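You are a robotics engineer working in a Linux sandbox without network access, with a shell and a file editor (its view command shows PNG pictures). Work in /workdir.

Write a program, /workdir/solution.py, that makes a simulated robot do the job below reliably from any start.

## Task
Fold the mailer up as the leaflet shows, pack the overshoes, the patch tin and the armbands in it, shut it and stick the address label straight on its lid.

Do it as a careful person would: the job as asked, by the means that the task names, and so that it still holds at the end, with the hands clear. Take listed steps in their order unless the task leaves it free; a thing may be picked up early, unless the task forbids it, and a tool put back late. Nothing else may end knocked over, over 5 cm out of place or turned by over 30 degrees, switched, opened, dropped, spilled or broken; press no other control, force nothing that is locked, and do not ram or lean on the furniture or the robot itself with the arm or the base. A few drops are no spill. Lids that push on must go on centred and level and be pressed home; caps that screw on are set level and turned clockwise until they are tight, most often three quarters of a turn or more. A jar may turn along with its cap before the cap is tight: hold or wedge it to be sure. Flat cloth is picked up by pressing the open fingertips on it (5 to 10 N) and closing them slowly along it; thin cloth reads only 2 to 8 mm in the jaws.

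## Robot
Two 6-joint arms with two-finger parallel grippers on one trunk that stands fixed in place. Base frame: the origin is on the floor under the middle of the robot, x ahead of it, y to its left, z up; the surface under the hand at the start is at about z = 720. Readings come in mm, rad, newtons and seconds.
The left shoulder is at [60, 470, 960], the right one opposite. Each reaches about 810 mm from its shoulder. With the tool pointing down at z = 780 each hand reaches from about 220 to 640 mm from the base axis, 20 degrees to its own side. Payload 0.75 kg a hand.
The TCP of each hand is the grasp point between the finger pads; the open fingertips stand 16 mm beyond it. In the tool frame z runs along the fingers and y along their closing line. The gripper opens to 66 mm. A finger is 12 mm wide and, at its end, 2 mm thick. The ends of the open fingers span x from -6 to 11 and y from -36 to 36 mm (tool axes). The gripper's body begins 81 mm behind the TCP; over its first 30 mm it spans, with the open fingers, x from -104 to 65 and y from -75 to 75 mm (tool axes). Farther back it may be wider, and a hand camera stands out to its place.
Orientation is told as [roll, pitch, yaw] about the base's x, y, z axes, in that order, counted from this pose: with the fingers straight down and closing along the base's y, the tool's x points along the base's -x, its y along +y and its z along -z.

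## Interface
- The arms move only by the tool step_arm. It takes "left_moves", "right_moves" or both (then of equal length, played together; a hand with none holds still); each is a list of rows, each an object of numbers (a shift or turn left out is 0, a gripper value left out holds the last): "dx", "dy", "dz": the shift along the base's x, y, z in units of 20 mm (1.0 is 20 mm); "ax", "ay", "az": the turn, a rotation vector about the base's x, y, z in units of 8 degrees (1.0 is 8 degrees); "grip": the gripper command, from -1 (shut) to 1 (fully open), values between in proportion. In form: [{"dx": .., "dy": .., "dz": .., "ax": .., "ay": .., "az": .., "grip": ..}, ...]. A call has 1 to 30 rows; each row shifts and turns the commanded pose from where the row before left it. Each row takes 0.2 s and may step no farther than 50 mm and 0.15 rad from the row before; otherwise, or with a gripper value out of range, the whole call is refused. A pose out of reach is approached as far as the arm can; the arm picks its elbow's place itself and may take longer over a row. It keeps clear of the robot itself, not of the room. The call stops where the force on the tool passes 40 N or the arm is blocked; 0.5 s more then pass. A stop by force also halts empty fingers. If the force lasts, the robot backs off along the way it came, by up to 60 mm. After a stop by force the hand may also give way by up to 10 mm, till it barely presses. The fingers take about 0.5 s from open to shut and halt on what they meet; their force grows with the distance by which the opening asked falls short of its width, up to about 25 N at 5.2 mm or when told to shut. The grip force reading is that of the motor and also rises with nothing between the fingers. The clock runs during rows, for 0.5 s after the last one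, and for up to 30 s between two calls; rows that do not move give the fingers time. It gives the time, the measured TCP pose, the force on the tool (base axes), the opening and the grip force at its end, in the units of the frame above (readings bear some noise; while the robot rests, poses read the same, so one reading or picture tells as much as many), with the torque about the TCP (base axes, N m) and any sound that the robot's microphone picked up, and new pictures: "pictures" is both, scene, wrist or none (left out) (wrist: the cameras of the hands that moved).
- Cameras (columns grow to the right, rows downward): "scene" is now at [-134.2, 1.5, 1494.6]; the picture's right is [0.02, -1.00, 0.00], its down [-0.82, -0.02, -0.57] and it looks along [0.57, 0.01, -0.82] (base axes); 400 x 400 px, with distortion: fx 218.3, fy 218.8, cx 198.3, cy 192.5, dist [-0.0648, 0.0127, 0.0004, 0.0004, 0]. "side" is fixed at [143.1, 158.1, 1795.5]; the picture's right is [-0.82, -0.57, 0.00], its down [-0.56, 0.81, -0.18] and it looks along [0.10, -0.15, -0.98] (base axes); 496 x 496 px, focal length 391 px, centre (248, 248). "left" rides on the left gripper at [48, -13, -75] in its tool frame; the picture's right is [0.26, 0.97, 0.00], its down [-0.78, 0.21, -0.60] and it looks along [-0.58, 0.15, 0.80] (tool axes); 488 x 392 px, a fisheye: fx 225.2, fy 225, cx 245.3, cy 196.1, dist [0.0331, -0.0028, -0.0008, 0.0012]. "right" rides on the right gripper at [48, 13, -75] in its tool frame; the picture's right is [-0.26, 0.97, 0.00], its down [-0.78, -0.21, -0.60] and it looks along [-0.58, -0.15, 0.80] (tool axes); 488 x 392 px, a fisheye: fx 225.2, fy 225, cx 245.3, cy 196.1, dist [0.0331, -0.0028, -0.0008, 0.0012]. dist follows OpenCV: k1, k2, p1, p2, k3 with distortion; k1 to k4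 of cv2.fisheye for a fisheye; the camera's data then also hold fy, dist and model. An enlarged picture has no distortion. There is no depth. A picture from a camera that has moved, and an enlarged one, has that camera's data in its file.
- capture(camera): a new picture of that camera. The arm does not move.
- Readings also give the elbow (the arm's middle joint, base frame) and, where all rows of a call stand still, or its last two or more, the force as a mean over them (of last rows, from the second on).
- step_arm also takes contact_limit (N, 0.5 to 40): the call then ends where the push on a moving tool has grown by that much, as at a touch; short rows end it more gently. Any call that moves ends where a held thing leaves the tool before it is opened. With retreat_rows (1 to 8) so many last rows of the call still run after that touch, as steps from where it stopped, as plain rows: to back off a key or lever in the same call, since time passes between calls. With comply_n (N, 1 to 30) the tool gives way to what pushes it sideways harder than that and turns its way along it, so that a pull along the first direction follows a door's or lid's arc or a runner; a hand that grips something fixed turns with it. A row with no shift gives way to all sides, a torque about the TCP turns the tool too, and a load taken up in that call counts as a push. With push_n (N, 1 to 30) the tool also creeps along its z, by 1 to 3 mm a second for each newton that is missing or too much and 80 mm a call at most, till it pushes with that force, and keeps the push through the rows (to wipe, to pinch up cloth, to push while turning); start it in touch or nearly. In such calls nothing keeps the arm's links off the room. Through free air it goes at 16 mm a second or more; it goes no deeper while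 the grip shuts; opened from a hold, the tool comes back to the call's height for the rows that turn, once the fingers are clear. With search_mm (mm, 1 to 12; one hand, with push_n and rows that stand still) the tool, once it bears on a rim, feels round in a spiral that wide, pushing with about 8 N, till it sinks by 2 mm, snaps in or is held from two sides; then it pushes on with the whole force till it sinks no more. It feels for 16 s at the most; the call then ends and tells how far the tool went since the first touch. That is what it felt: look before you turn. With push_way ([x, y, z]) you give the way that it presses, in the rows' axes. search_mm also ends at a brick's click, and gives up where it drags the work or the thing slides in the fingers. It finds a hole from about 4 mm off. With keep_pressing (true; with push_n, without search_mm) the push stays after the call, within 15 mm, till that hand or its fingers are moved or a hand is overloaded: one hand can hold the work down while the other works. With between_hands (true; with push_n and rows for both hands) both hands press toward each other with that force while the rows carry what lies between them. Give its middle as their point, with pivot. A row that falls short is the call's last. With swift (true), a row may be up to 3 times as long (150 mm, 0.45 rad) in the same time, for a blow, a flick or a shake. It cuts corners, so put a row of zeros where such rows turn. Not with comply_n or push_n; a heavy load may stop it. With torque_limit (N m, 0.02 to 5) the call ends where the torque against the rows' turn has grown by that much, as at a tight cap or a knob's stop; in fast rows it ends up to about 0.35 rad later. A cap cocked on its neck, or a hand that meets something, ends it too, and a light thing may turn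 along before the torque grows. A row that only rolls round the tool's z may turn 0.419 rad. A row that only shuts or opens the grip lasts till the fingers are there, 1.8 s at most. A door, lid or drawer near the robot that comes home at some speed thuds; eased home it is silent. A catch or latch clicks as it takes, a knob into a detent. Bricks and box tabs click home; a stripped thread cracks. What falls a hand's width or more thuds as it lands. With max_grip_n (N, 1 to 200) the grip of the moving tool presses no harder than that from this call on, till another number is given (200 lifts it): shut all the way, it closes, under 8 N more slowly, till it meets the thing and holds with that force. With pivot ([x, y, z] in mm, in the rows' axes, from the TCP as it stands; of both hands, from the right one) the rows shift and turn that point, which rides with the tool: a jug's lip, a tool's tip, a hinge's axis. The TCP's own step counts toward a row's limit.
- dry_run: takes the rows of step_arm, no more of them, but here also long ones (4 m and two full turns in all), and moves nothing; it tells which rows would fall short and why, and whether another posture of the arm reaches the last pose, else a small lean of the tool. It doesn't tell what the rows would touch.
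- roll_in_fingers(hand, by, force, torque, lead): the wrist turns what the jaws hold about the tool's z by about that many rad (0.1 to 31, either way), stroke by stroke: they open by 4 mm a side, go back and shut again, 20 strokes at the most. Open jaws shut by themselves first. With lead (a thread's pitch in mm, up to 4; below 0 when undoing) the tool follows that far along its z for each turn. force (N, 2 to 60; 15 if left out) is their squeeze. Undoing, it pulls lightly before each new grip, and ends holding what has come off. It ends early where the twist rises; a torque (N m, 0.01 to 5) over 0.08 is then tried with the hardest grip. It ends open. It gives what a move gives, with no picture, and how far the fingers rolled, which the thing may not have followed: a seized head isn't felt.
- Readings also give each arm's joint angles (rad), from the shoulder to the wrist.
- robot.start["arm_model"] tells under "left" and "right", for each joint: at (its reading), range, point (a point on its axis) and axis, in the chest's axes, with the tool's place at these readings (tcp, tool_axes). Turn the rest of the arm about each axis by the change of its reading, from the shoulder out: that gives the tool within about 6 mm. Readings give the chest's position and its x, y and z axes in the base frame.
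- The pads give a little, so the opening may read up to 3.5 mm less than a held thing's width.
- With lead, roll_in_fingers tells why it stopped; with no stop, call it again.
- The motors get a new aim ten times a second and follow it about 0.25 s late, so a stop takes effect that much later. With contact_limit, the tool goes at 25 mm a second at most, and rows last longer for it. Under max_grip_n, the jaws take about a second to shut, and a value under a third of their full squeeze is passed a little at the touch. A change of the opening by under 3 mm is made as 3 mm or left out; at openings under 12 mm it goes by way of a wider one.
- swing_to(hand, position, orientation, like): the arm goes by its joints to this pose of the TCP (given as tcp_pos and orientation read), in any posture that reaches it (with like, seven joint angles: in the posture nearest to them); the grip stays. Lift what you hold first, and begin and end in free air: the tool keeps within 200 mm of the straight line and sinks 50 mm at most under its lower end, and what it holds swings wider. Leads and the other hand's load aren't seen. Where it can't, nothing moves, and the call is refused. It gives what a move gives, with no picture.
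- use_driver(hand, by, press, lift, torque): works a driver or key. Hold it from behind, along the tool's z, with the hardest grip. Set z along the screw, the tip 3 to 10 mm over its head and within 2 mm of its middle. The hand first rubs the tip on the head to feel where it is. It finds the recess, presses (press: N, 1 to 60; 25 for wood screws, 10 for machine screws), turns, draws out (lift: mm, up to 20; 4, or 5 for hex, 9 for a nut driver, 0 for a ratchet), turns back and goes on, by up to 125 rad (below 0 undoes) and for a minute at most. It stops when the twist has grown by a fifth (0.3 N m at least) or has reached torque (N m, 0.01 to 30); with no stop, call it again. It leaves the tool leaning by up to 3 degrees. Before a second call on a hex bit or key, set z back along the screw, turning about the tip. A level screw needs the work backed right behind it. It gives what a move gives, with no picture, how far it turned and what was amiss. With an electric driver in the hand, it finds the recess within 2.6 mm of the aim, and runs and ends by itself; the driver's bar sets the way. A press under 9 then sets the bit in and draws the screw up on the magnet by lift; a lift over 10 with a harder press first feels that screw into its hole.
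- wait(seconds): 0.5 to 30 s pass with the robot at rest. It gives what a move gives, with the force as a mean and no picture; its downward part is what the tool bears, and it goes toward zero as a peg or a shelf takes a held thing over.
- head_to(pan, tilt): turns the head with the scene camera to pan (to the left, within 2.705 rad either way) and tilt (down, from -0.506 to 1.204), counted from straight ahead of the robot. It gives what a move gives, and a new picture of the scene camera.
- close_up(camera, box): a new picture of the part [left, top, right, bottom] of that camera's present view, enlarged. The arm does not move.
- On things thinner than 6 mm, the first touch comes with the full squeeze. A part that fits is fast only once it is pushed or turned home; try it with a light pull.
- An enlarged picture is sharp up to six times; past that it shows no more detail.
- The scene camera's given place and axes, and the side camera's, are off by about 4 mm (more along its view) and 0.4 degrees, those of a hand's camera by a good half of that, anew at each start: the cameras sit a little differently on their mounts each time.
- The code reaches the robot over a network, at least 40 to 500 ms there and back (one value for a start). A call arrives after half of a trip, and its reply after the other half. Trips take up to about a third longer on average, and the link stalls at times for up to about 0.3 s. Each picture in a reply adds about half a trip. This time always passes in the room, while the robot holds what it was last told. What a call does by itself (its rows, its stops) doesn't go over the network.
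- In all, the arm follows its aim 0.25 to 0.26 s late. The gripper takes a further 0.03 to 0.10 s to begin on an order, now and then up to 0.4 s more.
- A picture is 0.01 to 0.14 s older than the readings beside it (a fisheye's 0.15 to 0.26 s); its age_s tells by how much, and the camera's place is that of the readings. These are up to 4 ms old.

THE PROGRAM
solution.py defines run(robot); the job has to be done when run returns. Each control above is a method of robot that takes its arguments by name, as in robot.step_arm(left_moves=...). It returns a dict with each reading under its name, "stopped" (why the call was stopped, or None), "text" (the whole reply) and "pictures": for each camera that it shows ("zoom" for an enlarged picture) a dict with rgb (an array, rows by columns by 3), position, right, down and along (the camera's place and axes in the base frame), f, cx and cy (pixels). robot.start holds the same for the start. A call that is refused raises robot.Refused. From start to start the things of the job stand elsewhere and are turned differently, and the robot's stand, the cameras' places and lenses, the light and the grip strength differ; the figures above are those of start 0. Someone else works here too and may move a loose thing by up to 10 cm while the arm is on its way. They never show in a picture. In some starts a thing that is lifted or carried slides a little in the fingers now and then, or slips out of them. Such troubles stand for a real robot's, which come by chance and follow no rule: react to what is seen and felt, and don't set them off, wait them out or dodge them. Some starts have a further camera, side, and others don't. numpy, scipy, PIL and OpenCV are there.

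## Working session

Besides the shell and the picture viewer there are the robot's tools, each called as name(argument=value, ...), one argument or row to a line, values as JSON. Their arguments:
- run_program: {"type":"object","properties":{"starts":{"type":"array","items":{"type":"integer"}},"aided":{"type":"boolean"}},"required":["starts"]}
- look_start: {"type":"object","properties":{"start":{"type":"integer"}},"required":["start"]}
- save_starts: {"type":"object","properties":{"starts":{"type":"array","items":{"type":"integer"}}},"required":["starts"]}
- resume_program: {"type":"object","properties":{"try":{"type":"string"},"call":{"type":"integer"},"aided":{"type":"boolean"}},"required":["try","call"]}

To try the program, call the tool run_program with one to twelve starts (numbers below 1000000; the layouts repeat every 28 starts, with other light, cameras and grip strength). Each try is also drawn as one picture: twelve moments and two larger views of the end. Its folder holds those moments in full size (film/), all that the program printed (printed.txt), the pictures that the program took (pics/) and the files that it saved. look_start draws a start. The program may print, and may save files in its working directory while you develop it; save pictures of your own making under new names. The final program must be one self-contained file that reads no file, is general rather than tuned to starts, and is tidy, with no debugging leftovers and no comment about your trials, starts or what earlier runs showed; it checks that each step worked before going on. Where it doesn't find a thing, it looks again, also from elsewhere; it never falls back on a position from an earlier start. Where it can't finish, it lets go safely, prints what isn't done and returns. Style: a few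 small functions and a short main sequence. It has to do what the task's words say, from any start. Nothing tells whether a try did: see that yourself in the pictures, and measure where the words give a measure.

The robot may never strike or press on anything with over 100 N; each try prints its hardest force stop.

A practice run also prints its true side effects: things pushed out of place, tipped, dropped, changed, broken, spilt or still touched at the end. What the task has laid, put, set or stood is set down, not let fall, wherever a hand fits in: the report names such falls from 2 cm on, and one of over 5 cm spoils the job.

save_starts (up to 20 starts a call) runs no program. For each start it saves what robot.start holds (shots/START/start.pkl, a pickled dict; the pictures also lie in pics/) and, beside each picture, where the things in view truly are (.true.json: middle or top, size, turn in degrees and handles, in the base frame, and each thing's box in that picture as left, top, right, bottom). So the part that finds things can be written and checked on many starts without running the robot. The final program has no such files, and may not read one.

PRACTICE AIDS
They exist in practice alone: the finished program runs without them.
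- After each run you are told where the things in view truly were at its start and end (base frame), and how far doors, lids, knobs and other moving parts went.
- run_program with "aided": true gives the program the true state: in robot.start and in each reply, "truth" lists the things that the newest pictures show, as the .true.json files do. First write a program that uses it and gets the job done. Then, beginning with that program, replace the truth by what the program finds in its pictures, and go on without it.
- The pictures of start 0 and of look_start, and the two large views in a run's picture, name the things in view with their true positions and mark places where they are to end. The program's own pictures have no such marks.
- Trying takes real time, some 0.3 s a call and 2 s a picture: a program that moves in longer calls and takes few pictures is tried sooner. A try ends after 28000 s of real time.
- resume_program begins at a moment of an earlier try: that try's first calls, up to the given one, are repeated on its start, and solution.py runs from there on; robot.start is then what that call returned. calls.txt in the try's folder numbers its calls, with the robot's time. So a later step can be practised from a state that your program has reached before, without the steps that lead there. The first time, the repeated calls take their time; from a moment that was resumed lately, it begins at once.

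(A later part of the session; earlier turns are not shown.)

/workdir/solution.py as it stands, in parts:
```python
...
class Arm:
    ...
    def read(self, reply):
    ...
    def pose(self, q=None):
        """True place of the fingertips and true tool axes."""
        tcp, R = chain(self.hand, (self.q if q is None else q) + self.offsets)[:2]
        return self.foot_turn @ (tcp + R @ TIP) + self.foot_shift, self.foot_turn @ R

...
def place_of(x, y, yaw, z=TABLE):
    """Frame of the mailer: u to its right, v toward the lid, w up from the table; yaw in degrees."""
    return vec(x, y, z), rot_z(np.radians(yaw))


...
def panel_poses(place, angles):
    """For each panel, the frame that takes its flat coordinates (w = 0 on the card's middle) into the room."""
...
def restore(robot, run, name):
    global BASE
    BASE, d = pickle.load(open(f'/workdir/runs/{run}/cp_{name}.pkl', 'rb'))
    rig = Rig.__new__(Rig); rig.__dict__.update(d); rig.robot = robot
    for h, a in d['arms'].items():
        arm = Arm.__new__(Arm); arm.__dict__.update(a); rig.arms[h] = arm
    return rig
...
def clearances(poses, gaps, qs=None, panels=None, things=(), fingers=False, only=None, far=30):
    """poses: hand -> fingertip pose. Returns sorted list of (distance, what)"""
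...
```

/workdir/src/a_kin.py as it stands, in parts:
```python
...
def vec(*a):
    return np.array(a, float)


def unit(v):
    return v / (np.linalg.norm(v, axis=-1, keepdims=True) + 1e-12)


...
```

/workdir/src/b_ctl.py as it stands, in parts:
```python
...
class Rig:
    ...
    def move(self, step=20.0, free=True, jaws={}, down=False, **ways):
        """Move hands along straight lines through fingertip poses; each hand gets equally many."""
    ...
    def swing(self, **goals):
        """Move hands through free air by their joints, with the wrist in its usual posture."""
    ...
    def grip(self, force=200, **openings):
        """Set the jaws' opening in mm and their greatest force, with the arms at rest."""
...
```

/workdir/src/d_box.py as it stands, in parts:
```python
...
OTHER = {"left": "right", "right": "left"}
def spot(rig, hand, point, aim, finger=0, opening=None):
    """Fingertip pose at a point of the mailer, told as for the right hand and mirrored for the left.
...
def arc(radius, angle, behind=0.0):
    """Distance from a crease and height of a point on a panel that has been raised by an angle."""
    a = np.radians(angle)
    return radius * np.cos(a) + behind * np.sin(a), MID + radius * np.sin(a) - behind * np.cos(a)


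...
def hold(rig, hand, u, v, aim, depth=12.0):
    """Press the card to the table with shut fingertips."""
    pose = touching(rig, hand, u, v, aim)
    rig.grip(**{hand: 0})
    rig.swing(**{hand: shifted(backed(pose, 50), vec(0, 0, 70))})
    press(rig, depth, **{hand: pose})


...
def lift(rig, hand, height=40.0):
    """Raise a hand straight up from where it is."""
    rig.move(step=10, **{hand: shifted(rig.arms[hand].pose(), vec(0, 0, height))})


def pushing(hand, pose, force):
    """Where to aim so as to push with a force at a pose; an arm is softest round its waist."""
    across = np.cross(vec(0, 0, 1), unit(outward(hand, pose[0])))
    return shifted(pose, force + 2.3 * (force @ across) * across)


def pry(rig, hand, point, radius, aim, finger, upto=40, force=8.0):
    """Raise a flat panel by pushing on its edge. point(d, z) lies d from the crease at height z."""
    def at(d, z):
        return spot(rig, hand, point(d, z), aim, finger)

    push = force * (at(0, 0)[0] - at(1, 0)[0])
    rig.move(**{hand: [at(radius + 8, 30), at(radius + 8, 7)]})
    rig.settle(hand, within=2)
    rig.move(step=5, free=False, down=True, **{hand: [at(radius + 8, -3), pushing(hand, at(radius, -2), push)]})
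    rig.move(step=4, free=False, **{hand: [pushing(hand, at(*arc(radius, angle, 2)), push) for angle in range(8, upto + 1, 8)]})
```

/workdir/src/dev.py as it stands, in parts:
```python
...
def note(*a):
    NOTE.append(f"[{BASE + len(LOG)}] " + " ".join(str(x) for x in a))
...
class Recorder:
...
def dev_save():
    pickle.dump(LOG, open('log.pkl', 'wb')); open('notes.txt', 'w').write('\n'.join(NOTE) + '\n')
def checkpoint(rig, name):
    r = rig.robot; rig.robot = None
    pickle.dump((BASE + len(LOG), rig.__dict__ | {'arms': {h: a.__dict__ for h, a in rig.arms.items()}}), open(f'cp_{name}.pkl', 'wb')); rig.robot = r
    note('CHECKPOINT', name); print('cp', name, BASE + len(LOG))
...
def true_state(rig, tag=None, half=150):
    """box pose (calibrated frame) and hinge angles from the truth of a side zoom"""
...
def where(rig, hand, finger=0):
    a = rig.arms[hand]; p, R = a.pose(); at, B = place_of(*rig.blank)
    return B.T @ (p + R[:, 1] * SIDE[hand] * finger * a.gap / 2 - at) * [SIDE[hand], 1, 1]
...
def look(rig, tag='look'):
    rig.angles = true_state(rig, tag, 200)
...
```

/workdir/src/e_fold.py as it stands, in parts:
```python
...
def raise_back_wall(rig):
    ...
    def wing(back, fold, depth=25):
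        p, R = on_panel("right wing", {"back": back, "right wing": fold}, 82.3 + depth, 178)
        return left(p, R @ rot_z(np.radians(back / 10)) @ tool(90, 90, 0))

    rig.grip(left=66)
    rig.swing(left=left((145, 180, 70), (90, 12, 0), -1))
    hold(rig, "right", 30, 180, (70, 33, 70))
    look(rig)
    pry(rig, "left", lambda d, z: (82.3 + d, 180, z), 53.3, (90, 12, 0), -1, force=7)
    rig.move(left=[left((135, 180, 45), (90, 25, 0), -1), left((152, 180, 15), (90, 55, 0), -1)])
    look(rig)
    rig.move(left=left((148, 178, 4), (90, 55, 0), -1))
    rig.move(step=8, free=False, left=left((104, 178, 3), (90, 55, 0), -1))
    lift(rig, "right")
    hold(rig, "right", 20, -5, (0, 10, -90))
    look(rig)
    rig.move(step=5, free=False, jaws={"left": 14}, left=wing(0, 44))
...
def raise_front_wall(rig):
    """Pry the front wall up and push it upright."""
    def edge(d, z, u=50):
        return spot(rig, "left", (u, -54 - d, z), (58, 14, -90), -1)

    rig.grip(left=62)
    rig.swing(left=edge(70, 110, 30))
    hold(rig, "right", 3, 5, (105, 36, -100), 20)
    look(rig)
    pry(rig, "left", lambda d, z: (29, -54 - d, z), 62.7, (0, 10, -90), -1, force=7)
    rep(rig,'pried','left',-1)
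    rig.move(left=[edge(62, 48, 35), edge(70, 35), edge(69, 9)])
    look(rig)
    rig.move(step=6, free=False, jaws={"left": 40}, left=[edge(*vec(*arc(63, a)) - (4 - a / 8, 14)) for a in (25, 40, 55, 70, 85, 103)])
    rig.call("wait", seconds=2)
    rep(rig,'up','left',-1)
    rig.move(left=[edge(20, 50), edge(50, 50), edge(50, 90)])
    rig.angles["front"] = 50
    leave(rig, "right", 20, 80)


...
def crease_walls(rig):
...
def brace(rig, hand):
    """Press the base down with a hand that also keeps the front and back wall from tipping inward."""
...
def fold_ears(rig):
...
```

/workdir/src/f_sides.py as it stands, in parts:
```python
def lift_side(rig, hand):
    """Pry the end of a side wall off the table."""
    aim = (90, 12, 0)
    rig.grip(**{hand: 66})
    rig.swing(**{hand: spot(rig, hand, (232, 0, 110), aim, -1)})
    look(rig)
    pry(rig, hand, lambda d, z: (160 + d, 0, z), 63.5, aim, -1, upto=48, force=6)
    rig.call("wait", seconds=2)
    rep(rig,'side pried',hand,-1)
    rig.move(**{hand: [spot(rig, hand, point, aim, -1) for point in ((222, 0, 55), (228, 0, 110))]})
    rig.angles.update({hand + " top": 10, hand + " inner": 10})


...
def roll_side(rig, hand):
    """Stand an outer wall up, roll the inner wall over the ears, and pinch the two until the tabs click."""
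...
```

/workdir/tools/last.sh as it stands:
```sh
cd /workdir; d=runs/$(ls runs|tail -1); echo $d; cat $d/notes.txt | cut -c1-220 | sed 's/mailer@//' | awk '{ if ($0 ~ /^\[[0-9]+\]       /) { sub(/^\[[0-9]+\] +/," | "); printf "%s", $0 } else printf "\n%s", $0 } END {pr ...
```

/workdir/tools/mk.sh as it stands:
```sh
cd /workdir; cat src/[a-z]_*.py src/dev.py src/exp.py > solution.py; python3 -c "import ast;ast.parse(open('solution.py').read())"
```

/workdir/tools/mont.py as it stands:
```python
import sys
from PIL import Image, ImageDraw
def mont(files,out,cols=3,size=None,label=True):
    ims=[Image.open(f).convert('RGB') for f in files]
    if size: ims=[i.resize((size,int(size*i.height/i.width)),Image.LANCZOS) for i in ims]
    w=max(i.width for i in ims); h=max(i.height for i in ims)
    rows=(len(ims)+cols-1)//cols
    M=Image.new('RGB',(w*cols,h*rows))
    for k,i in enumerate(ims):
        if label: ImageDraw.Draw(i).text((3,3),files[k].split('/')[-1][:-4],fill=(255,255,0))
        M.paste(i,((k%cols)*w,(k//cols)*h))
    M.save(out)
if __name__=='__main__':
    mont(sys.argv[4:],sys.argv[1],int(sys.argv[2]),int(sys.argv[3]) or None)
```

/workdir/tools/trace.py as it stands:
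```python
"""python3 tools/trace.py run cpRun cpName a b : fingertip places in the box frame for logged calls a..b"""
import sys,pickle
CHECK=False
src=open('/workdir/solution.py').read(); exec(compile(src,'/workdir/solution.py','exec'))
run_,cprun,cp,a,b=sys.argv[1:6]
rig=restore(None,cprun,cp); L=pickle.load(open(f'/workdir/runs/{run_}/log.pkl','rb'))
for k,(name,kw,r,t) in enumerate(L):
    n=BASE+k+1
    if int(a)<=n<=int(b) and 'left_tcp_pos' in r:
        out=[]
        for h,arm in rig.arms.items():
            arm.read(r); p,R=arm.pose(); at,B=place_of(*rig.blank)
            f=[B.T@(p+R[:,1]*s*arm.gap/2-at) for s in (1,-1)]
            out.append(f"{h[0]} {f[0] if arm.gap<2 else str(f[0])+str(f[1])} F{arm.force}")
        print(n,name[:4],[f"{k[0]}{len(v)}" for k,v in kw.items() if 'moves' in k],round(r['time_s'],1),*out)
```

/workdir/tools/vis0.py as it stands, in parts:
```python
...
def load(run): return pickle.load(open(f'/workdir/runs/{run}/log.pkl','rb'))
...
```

```bash
cd /workdir && python3 tools/trace.py 034_start9 029_start9 dragged 99 104; python3 - <<'E'
import sys,pickle
CHECK=False
src=open('/workdir/solution.py').read(); exec(compile(src,'/workdir/solution.py','exec'))
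rig=restore(None,'038_start9','dragged'); L=pickle.load(open('/workdir/runs/038_start9/log.pkl','rb'))
print(rig.blank)
for k,(name,kw,r,t) in enumerate(L):
    n=51+k+1
    if (129<=n<=134 or 70<=n<=74 or 87<=n<=91) and name=='step_arm':
        out=[]
        for h,arm in rig.arms.items():
            arm.read(r); p,R=arm.pose(); at,B=place_of(*rig.blank)
            out.append(f"{h[0]} {B.T@(p+R[:,1]*arm.gap/2-at)} F{arm.force}")
        print(n,*out)
E
```

```text
99 step ['r6'] 168.7 r [ 2.2  7.4 12.2] F[-11.9 -14.1   6.8] l [ -32.3 -128.7  109.6][-32.9 -66.9 117.5] F[ 5.9 -9.7 -3.6]
100 step ['r5'] 170.4 r [2.2 7.3 6.2] F[ 2.   0.5 17.6] l [ -32.3 -128.8  109.7][-32.8 -67.  117.7] F[ 5.9 -9.7 -4. ]
102 step ['l6'] 172.5 r [2.2 7.5 6.2] F[ 1.6 -2.  19.7] l [ -29.7 -123.2    7.7][-29.6 -61.8  18. ] F[-4.1 11.7  5.7]
103 step ['l9'] 175.1 r [1.8 7.7 6. ] F[ 0.6 -1.6 18.4] l [ -31.3 -113.7   -0.5][-30.2 -50.5   9.8] F[-18.8  12.7  11.6]
104 step ['l15'] 178.8 r [ 2.7 12.   6.2] F[ 1.2  0.6 15.7] l [-36.4 -96.1  34.1][-35.5 -33.4  43.8] F[-10.3   3.6  -9.2]
[381.1  29.3 -89.5]
70 r [ 35.4 -72.1   3.2] F[-0.1 -1.3 21.6] l [-210.2  -84.1    8. ] F[-1.5  1.7  6. ]
71 r [ 35.4 -72.1   3.2] F[-0.2 -1.3 20.5] l [-209.4  -86.4    5.7] F[-6.1  7.1  3.7]
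72 r [ 35.4 -72.1   3.2] F[-0.9 -0.8 20.7] l [-207.3  -84.     7.2] F[-7.4  5.7  0.3]
73 r [ 35.4 -72.1   3.1] F[-0.6 -1.9 20.6] l [-198.8  -85.4   -0.5] F[-6.4 24.5 21.9]
74 r [ 35.8 -72.1   3.2] F[-1.6 -1.7 20.6] l [-173.4  -87.4   50.5] F[-2.5 10.4  0.6]
87 r [52.9 96.6  5.4] F[ 2.6  1.8 13.6] l [-119.5   90.8    7.2] F[-5.9  4.9  4.8]
88 r [52.9 96.6  5.4] F[ 2.1  2.1 13.5] l [-122.    91.     4.9] F[-10.9   7.2   3. ]
89 r [52.9 96.6  5.4] F[ 1.6  1.8 12.4] l [-120.7   94.5    7.8] F[-4.3  2.7 -5.3]
90 r [53.1 96.7  5.3] F[ 1.8  2.1 11.9] l [-110.7   90.3   -0.1] F[-18.1  24.1  11.2]
91 r [53.4 96.6  5.2] F[ 0.6  1.1 13.3] l [-99.3  90.7  34. ] F[-4.  11.4 -2.8]
129 r [ 2.8  3.7 13.9] F[-13.7 -12.3   7. ] l [ -28.7 -124.4  105.9] F[-4.1  7.2  2.4]
130 r [0.5 6.  6. ] F[ 1.8  0.  18.2] l [ -28.5 -124.4  106.2] F[-2.4  7.1  2.5]
132 r [0.5 6.1 5.9] F[ 0.6  0.2 19.9] l [ -32.  -122.4    7. ] F[-4.9 11.   4.7]
133 r [0.6 6.8 5.8] F[-0.7 -0.2 20.3] l [ -32.5 -112.1   -0.7] F[-19.6  15.9  12.1]
134 r [ 1.2 10.5  6.1] F[-0.3 -0.7 16.8] l [-38.2 -82.   39.3] F[-2.8  3.5 -8.1]
```

```bash
cd /workdir && python3 - <<'E'
s=open('src/d_box.py').read()
a=s.index('def pry(')
s=s[:a]+'''def pry(rig, hand, point, radius, aim, upto=40, force=7.0):
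    """Raise a flat panel by pushing its edge toward the other hand. point(d, z) lies d from the crease at height z."""
    def at(d, z):
        return spot(rig, hand, point(d, z), aim, -1)

    other = rig.arms[OTHER[hand]]
    held = other.goal
    push = force * unit((other.pose()[0] - at(radius, 0)[0]) * [1, 1, 0])
    rig.move(**{hand: [at(radius + 8, 30), at(radius + 8, 6)]})
    rig.move(step=5, free=False, down=True, **{hand: [at(radius + 8, -3), at(radius, -3), pushing(hand, at(radius, -2), push)],
                                               other.hand: [held, held, pushing(other.hand, held, -0.45 * push)]})
    rig.move(step=8, free=False, **{hand: [pushing(hand, at(*arc(radius, angle, 2)), push) for angle in range(8, upto + 1, 8)]})
    rig.move(free=False, down=True, **{other.hand: held})
'''
open('src/d_box.py','w').write(s)
s=open('src/e_fold.py').read()
s=s.replace('53.3, (90, 12, 0), -1, force=7)','53.3, (90, 12, 0))').replace('62.7, (0, 10, -90), -1, force=7)','62.7, (0, 10, -90), force=8)').replace('(105, 36, -100), 20)','(105, 36, -100), 26)')
open('src/e_fold.py','w').write(s)
s=open('src/f_sides.py').read()
s=s.replace('63.5, aim, -1, upto=48, force=6)','63.5, aim, upto=48)')
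open('src/f_sides.py','w').write(s)
E
cat > src/exp.py <<'E'
def run(robot):
    robot=Recorder(robot); rig=restore(robot,'038_start9','dragged')
    try:
        raise_front_wall(rig); look(rig); checkpoint(rig,'front1')
        assert rig.angles['front']>25
        crease_walls(rig); look(rig); checkpoint(rig,'walls')
        fold_ears(rig); look(rig); checkpoint(rig,'ears')
        brace(rig,'right'); look(rig); checkpoint(rig,'lifted')
        roll_side(rig,'left'); checkpoint(rig,'pinched')
        rig.grip(left=40); lift(rig,'left',80); look(rig)
    except Exception: print(traceback.format_exc()[-400:])
    finally: dev_save()
E
sh tools/mk.sh
```

```text
(no output)
```

resume_program(
  try="038_start9",
  call=124,
  aided=true,
)

```text
start 9: the program ran to its end; ended at 258 s after 10 calls; force stops 1, the hardest at 40 N; side effects: mailer front is still touched; picture: runs/039_start9/film.png
truly, at the start (base frame, mm): mailer middle [333.0, 29.0, 721.0], turned -91.0 degrees; overshoes middle [394.0, 490.0, 737.0], turned 93.0 degrees; mailer inside top [337.0, 29.0, 723.0], turned -91.0 degrees; patch tin middle [415.0, 392.0, 737.0], turned 9.0 degrees; armbands middle [418.0, 314.0, 737.0], turned 14.0 degrees; address label middle [368.0, -263.0, 795.0], turned -118.0 degrees; mailer front wall middle [247.0, 30.0, 721.0], turned to 0.0 degrees (shut 90.0, open 0.0); mailer right front ear middle [247.0, -83.0, 721.0], turned to -0.0 degrees (shut 90.0, open 0.0); small order board middle [408.0, 406.0, 724.0], turned 9.0 degrees; mailer right outer wall middle [331.0, -96.0, 721.0], turned to -0.0 degrees (shut 90.0, open 0.0); mailer back wall middle [418.0, 29.0, 721.0], turned to -0.0 degrees (shut 90.0, open 0.0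); mailer left front ear middle [250.0, 144.0, 721.0], turned to -0.0 degrees (shut 90.0, open 0.0); mailer left outer wall middle [334.0, 154.0, 721.0], turned to -0.0 degrees (shut 90.0, open 0.0); mailer right wall top middle [331.0, -130.0, 721.0], turned to 0.0 degrees (shut 90.0, open 0.0); mailer right back ear middle [416.0, -85.0, 721.0], turned to 0.0 degrees (shut 90.0, open 0.0); mailer left wall top middle [334.0, 189.0, 721.0], turned to 0.0 degrees (shut 90.0, open 0.0)
truly, at the end (base frame, mm): mailer middle [391.0, 33.0, 722.0], turned -91.0 degrees; overshoes middle [394.0, 490.0, 737.0], turned 93.0 degrees; mailer inside top [395.0, 33.0, 723.0], turned -91.0 degrees; patch tin middle [415.0, 392.0, 737.0], turned 9.0 degrees; armbands middle [418.0, 314.0, 737.0], turned 14.0 degrees; address label middle [368.0, -263.0, 795.0], turned -118.0 degrees; mailer front wall middle [306.0, 34.0, 722.0], turned to 1.0 degrees (shut 90.0, open 0.0); mailer back wall middle [472.0, 32.0, 739.0], turned to 34.0 degrees (shut 90.0, open 0.0); mailer left front ear middle [308.0, 147.0, 722.0], turned to 0.1 degrees (shut 90.0, open 0.0); mailer right outer wall middle [390.0, -92.0, 722.0], turned to 0.4 degrees (shut 90.0, open 0.0); mailer right back ear middle [469.0, -82.0, 738.0], turned to 0.2 degrees (shut 90.0, open 0.0); mailer right front ear middle [306.0, -80.0, 722.0], turned to 0.5 degrees (shut 90.0, open 0.0); mailer left outer wall middle [393.0, 158.0, 722.0], turned to 0.2 degrees (shut 90.0, open 0.0); mailer right wall top middle [390.0, -127.0, 722.0], turned to 0.6 degrees (shut 90.0, open 0.0); mailer left back ear middle [471.0, 146.0, 738.0], turned to 0.0 degrees (shut 90.0, open 0.0); mailer lid middle [541.0, 32.0, 786.0],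 turned to -0.4 degrees (shut 90.0, open 0.0)
truly, parts that move: mailer front wall turns from 90 (shut) to 0 (open) degrees: 0 at the start, 0 to 1 on the way, 1 at the end; mailer right front ear turns from 90 (shut) to 0 (open) degrees: -0 at the start, -0 to 0.5 on the way, 0.5 at the end; mailer right outer wall turns from 90 (shut) to 0 (open) degrees: -0 at the start, -0.1 to 0.4 on the way, 0.4 at the end; mailer back wall turns from 90 (shut) to 0 (open) degrees: -0 at the start, -0 to 75.6 on the way, 34 at the end; mailer left front ear turns from 90 (shut) to 0 (open) degrees: -0 at the start, -0 to 0.1 on the way, 0.1 at the end; mailer left outer wall turns from 90 (shut) to 0 (open) degrees: -0 at the start, -0.1 to 0.2 on the way, 0.2 at the end; mailer right wall top turns from 90 (shut) to 0 (open) degrees: 0 at the start, 0 to 0.9 on the way, 0.6 at the end; mailer right back ear turns from 90 (shut) to 0 (open) degrees: 0 at the start, 0 to 0.2 on the way, 0.2 at the end
on.py", line 1133, in _checked
    return _play(self, paths, jaws, down)
  File "solution.py", line 224, in play
    raise Trouble("the arm was stopped: " + str(reply["stopped"] or "out of reach"))
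<run_path>.Trouble: the arm was stopped: stopped in row 3 (right hand): the force on the tool passed its limit at 40 N (the readings are from after the stop); the commanded pose is now the measured one
```

```bash
cd /workdir && sh tools/last.sh | grep -v '^\[[0-9]*\] \['
```

```text
runs/039_start9

[129]   CLEAR press:665<hold:683 {'R d405-R top': 0, 'R d405-table': -4, 'R d405-R outer': 0, 'R rail-R back ear': 0}
[131] look bawa=34 Rwato=1 [386.0, 30.0, 721.0],-90.0,0
[132]   CLEAR pry:762<raise_front_wall:831 {'R d405-table': -4, 'R d405-R outer': 0, 'R d405-R top': 0}
[134]   TEXT ['stops so far: 1, the hardest at 40 N', 'stopped in row 3 (right hand): the force on the tool passed its limit at 40 N (the readings are from after the stop); the commanded pose is now the measured one'] st
```

```bash
cd /workdir && python3 tools/trace.py 039_start9 038_start9 dragged 129 135
```

```text
129 step ['r6'] 250.7 r [ 2.4  3.3 13.8] F[-12.8 -13.5   6.8] l [ -28.8 -123.6  105.5][-29.  -61.5 113.3] F[-3.   7.4  2.3]
130 step ['r6'] 252.6 r [0.  6.6 5.9] F[ 6.2  1.1 24.2] l [ -28.4 -123.6  105.6][-28.7 -61.5 113.3] F[-2.7  5.3  1.4]
132 step ['l6'] 254.7 r [0.  6.7 5.9] F[-2.1 -4.9 23.3] l [ -31.1 -124.     6.7][-30.7 -62.3  17.3] F[-4.7 10.5  4. ]
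133 step ['l8', 'r8'] 257.1 r [-1.6  7.7  6. ] F[ 9.2 -1.5 22.5] l [ -29.8 -112.4   -0.7][-28.1 -49.2   9.5] F[-19.5  17.   13.8]
134 step ['l10'] 258.3 r [-1.9  8.9  8.1] F[-4.7 -3.3  2.6] l [ -31.2 -108.6    1. ][-30.3 -46.8  11. ] F[-2.2  3.   0.5]
```

```bash
cd /workdir && ls runs/039_start9/film runs/039_start9/pics; python3 - <<'E'
import pickle
L=pickle.load(open('/workdir/runs/039_start9/log.pkl','rb'))
for n,kw,r,t in L[-2:]:
    print(r['text'][:900])
    for k,v in kw.items():
        print(k)
        for row in v: print('   ',[round(x*20,1) for x in (row['dx'],row['dy'],row['dz'])],[round(x*8,1) for x in (row['ax'],row['ay'],row['az'])])
E
```

```text
runs/039_start9/film:
00_78s.png
01_89s.png
02_100s.png
03_106s.png
04_119s.png
05_133s.png
06_155s.png
07_173s.png
08_196s.png
09_207s.png
10_232s.png
11_258s.png

runs/039_start9/pics:
166_zoom.json
166_zoom.png
time_s: 257.1
left_tcp_pos: [296.4, 56.0, 743.4]
left_orientation: [-0.134, 0.047, 1.572]
left_force: [-19.5, 17.0, 13.8]
left_ft_torque: [-0.33, 0.42, -0.3]
left_opening: 64.1
left_finger_force: 5.6
left_joint angles: [1.093, 0.707, 0.0, 1.632, -0.15, 0.705, 2.779]
left_elbow: [169.9, 257.0, 1149.0]
right_tcp_pos: [409.1, 10.8, 751.8]
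right_orientation: [-0.407, 0.651, -2.019]
right_force: [9.2, -1.5, 22.5]
right_ft_torque: [0.08, 0.19, 0.29]
right_opening: 0.0
right_finger_force: 25.9
right_joint angles: [0.749, 0.939, 0.0, 1.323, 1.056, 0.716, 1.852]
right_elbow: [263.0, -281.1, 1088.9]
left joints allow a turn about the tool's z of: [5.76, -0.175]
right joints allow a turn about the tool's z of: [1.222, -4.887]
chest position: [-0.5, -0.2, 959.9]
chest axes: [[1.0, 0.0, 0.0007], [0.0, 1.0, 0.0002], [-0.0007, -0.0002, 1.0]]
head pan, tilt: [0.0, 1.0]
left_moves
    [2.4, 4.5, -6.6] [0.4, -0.0, 0.5]
    [0.8, -2.7, -2.9] [-0.3, -0.2, -0.0]
    [3.0, 1.6, -0.3] [0.4, 0.4, 0.1]
    [4.1, 0.1, 0.0] [-0.0, -0.0, -0.0]
    [4.6, 0.9, 0.2] [-0.0, -0.0, -0.0]
    [4.6, 0.9, 0.2] [-0.0, -0.0, -0.0]
    [4.6, 0.9, 0.2] [-0.0, -0.0, -0.0]
    [4.6, 0.9, 0.2] [-0.0, -0.0, -0.0]
right_moves
    [-0.3, 3.8, 2.3] [0.1, -0.7, 0.7]
    [0.0, 0.0, 0.0] [0.0, 0.0, 0.0]
    [0.0, 0.0, 0.0] [0.0, 0.0, 0.0]
    [0.0, 0.0, 0.0] [0.0, 0.0, 0.0]
    [-5.1, -0.2, -2.4] [-0.2, 1.0, -0.6]
    [-2.5, 1.4, -0.0] [-0.0, 0.0, -0.0]
    [-2.5, 1.4, -0.0] [-0.0, 0.0, -0.0]
    [-2.5, 1.4, -0.0] [-0.0, 0.0, -0.0]
time_s: 258.3
left_tcp_pos: [299.4, 57.7, 744.9]
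left_orientation: [-0.134, 0.042, 1.585]
left_force: [-2.2, 3.0, 0.5]
left_ft_torque: [0.0, -0.01, -0.01]
left_opening: 62.6
left_finger_force: 0.5
left_joint angles: [1.087, 0.705, 0.0, 1.628, -0.152, 0.716, 2.784]
left_elbow: [172.1, 257.9, 1150.2]
right_tcp_pos: [410.2, 11.0, 753.8]
right_orientation: [-0.4, 0.655, -2.016]
right_force: [-4.7, -3.3, 2.6]
right_ft_torque: [-0.08, -0.22, -0.14]
right_opening: 0.0
right_finger_force: 0.1
right_joint angles: [0.75, 0.935, 0.0, 1.323, 1.054, 0.712, 1.854]
right_elbow: [262.9, -280.9, 1090.0]
left joints allow a turn about the tool's z of: [5.76, -0.175]
chest position: [0.1, 0.0, 960.0]
chest axes: [[1.0, 0.0, 0.0], [0.0, 1.0, 0.0], [0.0, 0.0, 1.0]]
head pan, tilt: [0.0, 1.0]
stops so far: 1, the hardest at 40 N
stopped in row 3 (right hand): the force on the tool passed its limit at 40 N (th
left_moves
    [4.9, -6.2, 23.6] [-1.8, -1.3, 0.0]
    [-2.1, 1.8, 3.4] [0.2, 0.5, -0.1]
    [1.8, -1.8, 5.9] [-0.3, -0.2, -0.0]
    [0.7, 0.2, 4.3] [-0.0, -0.0, -0.0]
    [1.3, 0.2, 4.2] [-0.0, -0.0, -0.0]
    [1.3, 0.2, 4.2] [-0.0, -0.0, -0.0]
    [1.8, 0.2, 4.0] [-0.0, -0.0, -0.0]
    [1.8, 0.2, 4.0] [-0.0, -0.0, -0.0]
    [2.4, 0.2, 3.7] [-0.0, -0.0, -0.0]
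    [2.4, 0.2, 3.7] [-0.0, -0.0, -0.0]
```

```bash
cd /workdir && python3 - <<'E'
import sys,pickle
CHECK=False
src=open('/workdir/solution.py').read(); exec(compile(src,'/workdir/solution.py','exec'))
rig=restore(None,'038_start9','dragged'); L=pickle.load(open('/workdir/runs/039_start9/log.pkl','rb'))
for n,kw,r,t in L[-2:]:
    for a in rig.arms.values(): a.read(r)
    c=clearances({h:a.pose() for h,a in rig.arms.items()},{h:a.gap for h,a in rig.arms.items()},{h:a.q for h,a in rig.arms.items()},panel_poses(place_of(386,32,-90),{'back':34}),far=40)
    print([(round(d),w) for d,w in c[:8]])
print(L[-1][2]['text'][-700:])
E
python3 tools/mont.py /tmp/m.png 2 600 runs/039_start9/pics/166_zoom.png runs/039_start9/film/11_258s.png
```

```text
[(12, 'right d405-right outer'), (13, 'right d405-right top'), (15, 'right d405-table'), (16, 'right d405-right inner'), (22, 'right rail-back'), (22, 'right rail-right back ear'), (24, 'left fish-right rail'), (24, 'right rail-left fish')]
[(14, 'right d405-right outer'), (15, 'right d405-right top'), (17, 'right d405-table'), (18, 'right d405-right inner'), (21, 'left fish-right rail'), (22, 'right rail-left fish'), (24, 'right rail-back'), (24, 'right rail-right back ear')]
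72.1, 257.9, 1150.2]
right_tcp_pos: [410.2, 11.0, 753.8]
right_orientation: [-0.4, 0.655, -2.016]
right_force: [-4.7, -3.3, 2.6]
right_ft_torque: [-0.08, -0.22, -0.14]
right_opening: 0.0
right_finger_force: 0.1
right_joint angles: [0.75, 0.935, 0.0, 1.323, 1.054, 0.712, 1.854]
right_elbow: [262.9, -280.9, 1090.0]
left joints allow a turn about the tool's z of: [5.76, -0.175]
chest position: [0.1, 0.0, 960.0]
chest axes: [[1.0, 0.0, 0.0], [0.0, 1.0, 0.0], [0.0, 0.0, 1.0]]
head pan, tilt: [0.0, 1.0]
stops so far: 1, the hardest at 40 N
stopped in row 3 (right hand): the force on the tool passed its limit at 40 N (the readings are from after the stop); the commanded pose is now the measured one
```

View /tmp/m.png

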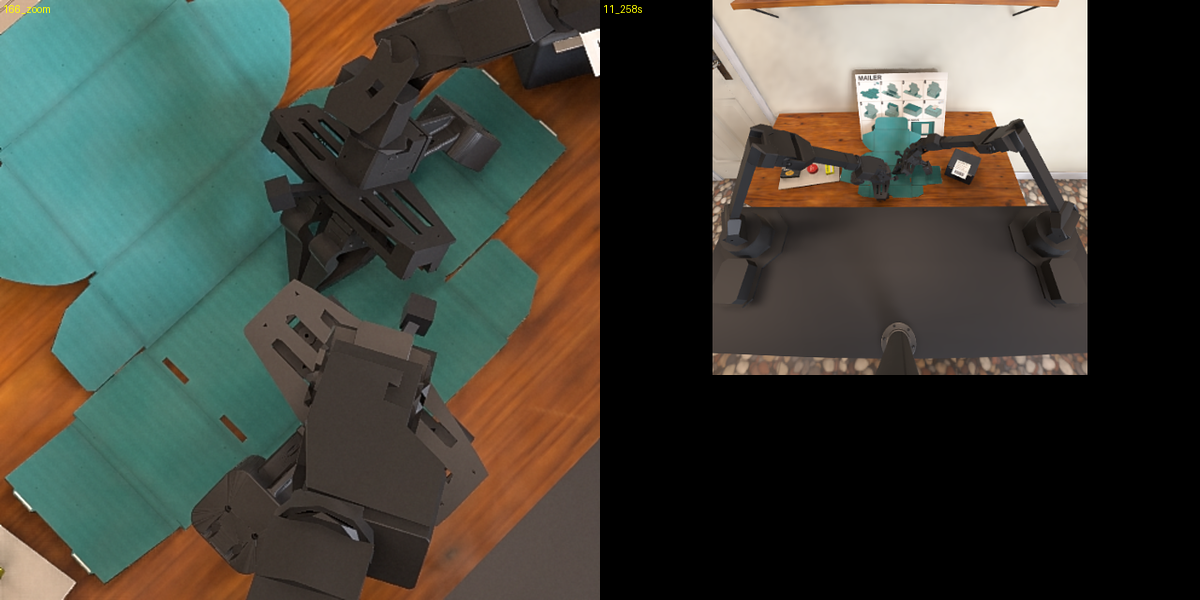

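```bash
cd /workdir && sed -i 's/(105, 36, -100), 26)/(105, 36, -100), 19)/' src/e_fold.py && sed -i 's/^LIMITS = .*/LIMITS = np.array([[-3.0, -1.75, 0.7, -2.93, 0.2, -2.93], [3.0, 1.18, 3.05, 2.93, 2.14, 2.93]])/' src/a_kin.py && cat > src/exp.py <<'E'
def probe(rig,force,aim,u=29,lat=0):
    hand='left'
    def at(d, z): return spot(rig, hand, (u,-54-d,z), aim, -1)
    radius=62.7; push=force*unit(vec(1,lat,0))
    rig.move(left=[at(radius + 8, 30), at(radius + 8, 6)])
    rig.move(step=5, free=False, down=True, left=[at(radius + 8, -3), at(radius, -3), pushing(hand, at(radius, -2), push)])
    note('PROBE',force,aim,lat)
    for z in (None,1,3,5,7):
        if z is not None: rig.move(step=8,free=False,left=pushing(hand,at(radius,z),push))
        n=len(NOTE); true_state(rig,'',170); del NOTE[n:]
        note(z,where(rig,'left',-1),rig.arms['left'].force,rig.arms['left'].gap,rig.true['front'],rig.blank,rig.arms['right'].force)
    rig.move(left=at(radius+8,20)); look(rig)
def run(robot):
    robot=Recorder(robot); rig=restore(robot,'038_start9','dragged')
    try:
        rig.grip(left=62)
        rig.swing(left=spot(rig,'left',(30,-124,110),(58,14,-90),-1))
        hold(rig, "right", 3, 5, (105, 36, -100), 19); look(rig)
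        for f,aim,lat in ((4,(0,10,-90),0),(6,(0,10,-90),0),(6,(0,10,-90),-.26),(6,(0,3,-90),0),(8,(0,10,-90),0)):
            probe(rig,f,aim,lat=lat)
    except Exception: print(traceback.format_exc()[-400:])
    finally: dev_save()
E
sh tools/mk.sh
```

```text
(no output)
```

resume_program(
  try="038_start9",
  call=124,
  aided=true,
)

```text
start 9: the program ran to its end; ended at 303 s after 72 calls; force stops 0; side effects: mailer is still touched; picture: runs/040_start9/film.png
truly, at the start (base frame, mm): mailer middle [333.0, 29.0, 721.0], turned -91.0 degrees; overshoes middle [394.0, 490.0, 737.0], turned 93.0 degrees; mailer inside top [337.0, 29.0, 723.0], turned -91.0 degrees; patch tin middle [415.0, 392.0, 737.0], turned 9.0 degrees; armbands middle [418.0, 314.0, 737.0], turned 14.0 degrees; address label middle [368.0, -263.0, 795.0], turned -118.0 degrees; mailer front wall middle [247.0, 30.0, 721.0], turned to 0.0 degrees (shut 90.0, open 0.0); mailer right front ear middle [247.0, -83.0, 721.0], turned to -0.0 degrees (shut 90.0, open 0.0); small order board middle [408.0, 406.0, 724.0], turned 9.0 degrees; mailer right outer wall middle [331.0, -96.0, 721.0], turned to -0.0 degrees (shut 90.0, open 0.0); mailer back wall middle [418.0, 29.0, 721.0], turned to -0.0 degrees (shut 90.0, open 0.0); mailer left front ear middle [250.0, 144.0, 721.0], turned to -0.0 degrees (shut 90.0, open 0.0); mailer left outer wall middle [334.0, 154.0, 721.0], turned to -0.0 degrees (shut 90.0, open 0.0); mailer right wall top middle [331.0, -130.0, 721.0], turned to 0.0 degrees (shut 90.0, open 0.0); mailer right back ear middle [416.0, -85.0, 721.0], turned to 0.0 degrees (shut 90.0, open 0.0); mailer left wall top middle [334.0, 189.0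, 721.0], turned to 0.0 degrees (shut 90.0, open 0.0)
truly, at the end (base frame, mm): mailer middle [429.0, 20.0, 721.0], turned -121.0 degrees; overshoes middle [394.0, 490.0, 737.0], turned 93.0 degrees; mailer inside top [432.0, 18.0, 723.0], turned -121.0 degrees; patch tin middle [415.0, 392.0, 737.0], turned 9.0 degrees; armbands middle [418.0, 314.0, 737.0], turned 14.0 degrees; address label middle [368.0, -263.0, 795.0], turned -118.0 degrees; mailer front wall middle [356.0, 63.0, 722.0], turned to 0.1 degrees (shut 90.0, open 0.0); mailer left front ear middle [415.0, 161.0, 722.0], turned to 0.1 degrees (shut 90.0, open 0.0); mailer back wall middle [498.0, -21.0, 739.0], turned to 34.2 degrees (shut 90.0, open 0.0); mailer right outer wall middle [365.0, -88.0, 722.0], turned to 0.8 degrees (shut 90.0, open 0.0); mailer right front ear middle [298.0, -35.0, 722.0], turned to 1.2 degrees (shut 90.0, open 0.0); mailer right back ear middle [438.0, -118.0, 738.0], turned to 0.2 degrees (shut 90.0, open 0.0); mailer right wall top middle [347.0, -117.0, 722.0], turned to -0.3 degrees (shut 90.0, open 0.0); mailer left outer wall middle [493.0, 127.0, 722.0], turned to 0.0 degrees (shut 90.0, open 0.0); mailer left wall top middle [511.0, 157.0, 722.0], turned to 0.1 degrees (shut 90.0, open 0.0); mailer left back ear middle [555.0, 77.0, 738.0], turned to 0.0 degrees (shut 90.0, open 0.0)
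truly, parts that move: mailer front wall turns from 90 (shut) to 0 (open) degrees: 0 at the start, 0 to 5.4 on the way, 0.1 at the end; mailer right front ear turns from 90 (shut) to 0 (open) degrees: -0 at the start, -0 to 1.4 on the way, 1.2 at the end; mailer right outer wall turns from 90 (shut) to 0 (open) degrees: -0 at the start, -0 to 1 on the way, 0.8 at the end; mailer back wall turns from 90 (shut) to 0 (open) degrees: -0 at the start, -0 to 34.5 on the way, 34.2 at the end; mailer left front ear turns from 90 (shut) to 0 (open) degrees: -0 at the start, -0 to 0.1 on the way, 0.1 at the end; mailer left outer wall turns from 90 (shut) to 0 (open) degrees: -0 at the start, -0 to 0.3 on the way, 0 at the end; mailer right wall top turns from 90 (shut) to 0 (open) degrees: 0 at the start, -0.3 to 0.9 on the way, -0.3 at the end; mailer right back ear turns from 90 (shut) to 0 (open) degrees: 0 at the start, 0 to 0.2 on the way, 0.2 at the end
```

```bash
cd /workdir && sh tools/last.sh | grep -v CLEAR
```

```text
runs/040_start9

[131] look bawa=34 Rwato=1 [385.0, 29.0, 721.0],-90.0,0
[133] PROBE 4 (0, 10, -90) 0
[134] None [  28.2 -119.2   -0.7] [-15.   12.3  13.4] 63.5 0.1 [382.3  31.  -89.7] [ 1.6  1.5 19.3]
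[136] 1 [  28.1 -116.    -0.4] [-4.  -4.8 -2.5] 63.5 0.1 [384.1  31.4 -90.1] [ 2.1 -0.5 18.6]
[138] 3 [  28.7 -115.1   -0.1] [  0.2 -15.   -8.1] 63.5 0.2 [384.1  31.4 -90.2] [ 1.6  0.7 17.2]
[140] 5 [  28.7 -115.8    1.3] [-3.9 -5.1 -9.9] 63.2 1.5 [384.9  31.4 -90.4] [ 1.7  1.2 16.7]
[142] 7 [  28.3 -115.6    3.5] [ -3.9  -7.5 -11.4] 63.5 3.3 [385.1  31.4 -90.8] [ 1.4  1.1 16. ]
[144] look frwa=1 bawa=34 Rwato=1 [388.0, 29.0, 721.0],-91.0,0
[146] PROBE 6 (0, 10, -90) 0
[147] None [  27.1 -115.3   -0.5] [-19.   15.3  11.6] 63.8 0.6 [385.1  31.4 -90.8] [ 1.4  0.6 16.3]
[149] 1 [  27.4 -115.4   -0.2] [ -0.5 -16.8  -4.8] 63.5 0.7 [388.1  31.2 -92. ] [ 1.6  0.7 16. ]
[151] 3 [  26.9 -115.7   -0.4] [ -0.3 -15.9  -7.1] 63.5 0.7 [391.3  31.  -93.8] [ 2.4  0.6 14.8]
[153] 5 [  26.8 -116.1    0.3] [  1.4 -17.1  -8.4] 63.5 1.3 [395.3  30.6 -96. ] [ 2.6 -0.4 17.6]
[155] 7 [  27.4 -116.1    2.1] [  1.  -16.8  -7.9] 63.5 3.0 [398.1  30.4 -98.3] [ 5.5  2.5 14.1]
[157] look frwa=1 bawa=34 Rouwa=1 Rfrea=1 [401.0, 28.0, 721.0],-99.0,0
[159] PROBE 6 (0, 10, -90) -0.26
[160] None [  27.5 -115.4   -0.6] [-19.1  13.7  10.3] 63.8 0.8 [398.1  30.4 -98.3] [ 3.   1.4 14.6]
[162] 1 [  27.1 -115.8   -0.2] [-4.9 -7.4 -5.3] 63.5 0.9 [399.7  30.  -99. ] [ 4.   0.4 14.6]
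[164] 3 [  27.5 -115.5    0. ] [-3.7 -8.4 -7.7] 63.5 1.1 [ 401.1   30.  -100. ] [ 4.2 -0.2 15.7]
[166] 5 [  27.7 -115.4    0.9] [  1.6 -15.6  -7.7] 63.5 1.6 [ 402.1   29.6 -100.7] [ 4.7  0.  15.1]
[168] 7 [  27.6 -115.5    2. ] [-3.8 -8.3 -9.7] 63.2 3.0 [ 403.9   29.8 -101.9] [ 4.4  0.3 15.1]
[170] look frwa=1 bawa=34 Rouwa=1 Rfrea=1 [407.0, 28.0, 721.0],-103.0,0
[172] PROBE 6 (0, 3, -90) 0
[173] None [  29.2 -115.6    0.1] [-19.4  15.2  10.1] 62.9 0.6 [ 404.3   29.  -102.5] [ 4.5  0.2 14.9]
[175] 1 [  28.9 -115.8    0.2] [-16.3   9.8   1. ] 63.5 0.8 [ 406.3   28.6 -103.8] [ 4.3 -2.4 19.5]
[177] 3 [  28.6 -116.4    1.1] [-10.6   1.3  -5.9] 63.5 1.4 [ 409.3   28.  -105.4] [ 5.1 -0.7 15.7]
[179] 5 [  29.  -116.1    2.7] [-8.5  0.3 -9.4] 63.2 3.0 [ 411.7   27.6 -107.4] [ 7.3 -0.5 17.8]
[181] 7 [  29.2 -116.1    4.1] [-10.9   1.6  -8.6] 63.5 3.4 [ 414.1   27.2 -109.5] [ 5.4 -0.8 15.9]
[183] look frwa=1 bawa=34 Rouwa=1 Rfrea=1 [417.0, 25.0, 721.0],-110.0,0
[185] PROBE 8 (0, 10, -90) 0
[186] None [  28.  -115.6   -0.5] [-23.   10.9   9.8] 64.1 0.7 [ 416.1   26.2 -111.1] [ 5.2 -1.6 15.9]
[188] 1 [  28.7 -116.6   -0.3] [-12.8   5.    4.7] 63.5 1.2 [ 420.9   24.  -114.9] [ 6.9 -1.7 15.2]
[190] 3 [  34.2 -115.7   -0.1] [-17.6  12.2   4. ] 63.5 2.5 [ 423.3   23.2 -117.3] [ 4.4 -4.9 19.5]
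[192] 5 [  37.5 -115.7    1.1] [-6.2 -2.2 -9.1] 63.5 4.0 [ 424.5   22.6 -118.7] [ 7.2 -2.6 18.2]
[194] 7 [  37.7 -115.5    3.1] [-11.2   3.1  -9.2] 63.5 5.4 [ 425.7   21.8 -120.3] [ 7.9 -2.1 17.5]
[196] look bawa=34 Rouwa=1 Rfrea=1 [429.0, 20.0, 721.0],-121.0,0
```

```bash
cd /workdir && cat > src/exp.py <<'E'
def probe(rig,force,step,aim=(0,10,-90),u=29,lat=0):
    hand='left'
    def at(d, z): return spot(rig, hand, (u,-54-d,z), aim, -1)
    radius=62.7; push=force*unit(vec(1,lat,0))
    rig.move(left=[at(radius + 8, 30), at(radius + 8, 6)])
    rig.move(step=5, free=False, down=True, left=[at(radius + 8, -3), at(radius, -3), pushing(hand, at(radius, -2), push)])
    note('PROBE',force,step)
    for z in (2,9,13,19):
        rig.move(step=step,free=False,left=pushing(hand,at(np.sqrt(radius**2-z*z),z),push))
        n=len(NOTE); true_state(rig,'',170); del NOTE[n:]
        note(z,where(rig,'left',-1),rig.arms['left'].force,rig.arms['left'].gap,rig.true['front'],rig.blank,rig.arms['right'].force)
    ok=rig.true['front']>8
    rig.move(left=at(radius+8,20)); look(rig); return ok
def run(robot):
    robot=Recorder(robot); rig=restore(robot,'038_start9','dragged')
    try:
        rig.grip(left=62)
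        rig.swing(left=spot(rig,'left',(30,-124,110),(58,14,-90),-1))
        hold(rig, "right", 3, 5, (105, 36, -100), 19); look(rig)
        for f,st in ((1.5,1.5),(2.2,1.5),(3,1.5),(3.8,1.5),(4.6,1.5)):
            if probe(rig,f,st): break
    except Exception: print(traceback.format_exc()[-400:])
    finally: dev_save()
E
sh tools/mk.sh
```

```text
(no output)
```

resume_program(
  try="038_start9",
  call=124,
  aided=true,
)

```text
start 9: the program ran to its end; ended at 311 s after 67 calls; force stops 0; side effects: mailer is still touched; picture: runs/041_start9/film.png
truly, at the start (base frame, mm): mailer middle [333.0, 29.0, 721.0], turned -91.0 degrees; overshoes middle [394.0, 490.0, 737.0], turned 93.0 degrees; mailer inside top [337.0, 29.0, 723.0], turned -91.0 degrees; patch tin middle [415.0, 392.0, 737.0], turned 9.0 degrees; armbands middle [418.0, 314.0, 737.0], turned 14.0 degrees; address label middle [368.0, -263.0, 795.0], turned -118.0 degrees; mailer front wall middle [247.0, 30.0, 721.0], turned to 0.0 degrees (shut 90.0, open 0.0); mailer right front ear middle [247.0, -83.0, 721.0], turned to -0.0 degrees (shut 90.0, open 0.0); small order board middle [408.0, 406.0, 724.0], turned 9.0 degrees; mailer right outer wall middle [331.0, -96.0, 721.0], turned to -0.0 degrees (shut 90.0, open 0.0); mailer back wall middle [418.0, 29.0, 721.0], turned to -0.0 degrees (shut 90.0, open 0.0); mailer left front ear middle [250.0, 144.0, 721.0], turned to -0.0 degrees (shut 90.0, open 0.0); mailer left outer wall middle [334.0, 154.0, 721.0], turned to -0.0 degrees (shut 90.0, open 0.0); mailer right wall top middle [331.0, -130.0, 721.0], turned to 0.0 degrees (shut 90.0, open 0.0); mailer right back ear middle [416.0, -85.0, 721.0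], turned to 0.0 degrees (shut 90.0, open 0.0); mailer left wall top middle [334.0, 189.0, 721.0], turned to 0.0 degrees (shut 90.0, open 0.0)
truly, at the end (base frame, mm): mailer middle [394.0, 29.0, 721.0], turned -95.0 degrees; overshoes middle [394.0, 490.0, 737.0], turned 93.0 degrees; mailer inside top [398.0, 29.0, 723.0], turned -95.0 degrees; patch tin middle [415.0, 392.0, 737.0], turned 9.0 degrees; armbands middle [418.0, 314.0, 737.0], turned 14.0 degrees; address label middle [368.0, -263.0, 795.0], turned -118.0 degrees; mailer front wall middle [309.0, 37.0, 722.0], turned to 0.1 degrees (shut 90.0, open 0.0); mailer back wall middle [473.0, 22.0, 739.0], turned to 34.2 degrees (shut 90.0, open 0.0); mailer left front ear middle [320.0, 150.0, 722.0], turned to 0.1 degrees (shut 90.0, open 0.0); mailer right outer wall middle [382.0, -95.0, 722.0], turned to 0.8 degrees (shut 90.0, open 0.0); mailer right back ear middle [462.0, -91.0, 738.0], turned to 0.2 degrees (shut 90.0, open 0.0); mailer right front ear middle [299.0, -76.0, 722.0], turned to 0.3 degrees (shut 90.0, open 0.0); mailer left outer wall middle [405.0, 154.0, 722.0], turned to 0.0 degrees (shut 90.0, open 0.0); mailer right wall top middle [379.0, -130.0, 722.0], turned to 0.4 degrees (shut 90.0, open 0.0); mailer left back ear middle [483.0, 135.0, 738.0], turned to 0.0 degrees (shut 90.0, open 0.0); mailer lid middle [543.0, 16.0, 786.0], turned to -0.5 degrees (shut 90.0, open 0.0)
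truly, parts that move: mailer front wall turns from 90 (shut) to 0 (open) degrees: 0 at the start, 0 to 9.5 on the way, 0.1 at the end; mailer right front ear turns from 90 (shut) to 0 (open) degrees: -0 at the start, -0 to 0.3 on the way, 0.3 at the end; mailer right outer wall turns from 90 (shut) to 0 (open) degrees: -0 at the start, -0 to 0.8 on the way, 0.8 at the end; mailer back wall turns from 90 (shut) to 0 (open) degrees: -0 at the start, -0 to 34.2 on the way, 34.2 at the end; mailer left front ear turns from 90 (shut) to 0 (open) degrees: -0 at the start, -0 to 0.1 on the way, 0.1 at the end; mailer left outer wall turns from 90 (shut) to 0 (open) degrees: -0 at the start, -0 to 0.1 on the way, 0 at the end; mailer right wall top turns from 90 (shut) to 0 (open) degrees: 0 at the start, 0 to 0.9 on the way, 0.4 at the end; mailer right back ear turns from 90 (shut) to 0 (open) degrees: 0 at the start, 0 to 0.2 on the way, 0.2 at the end
```

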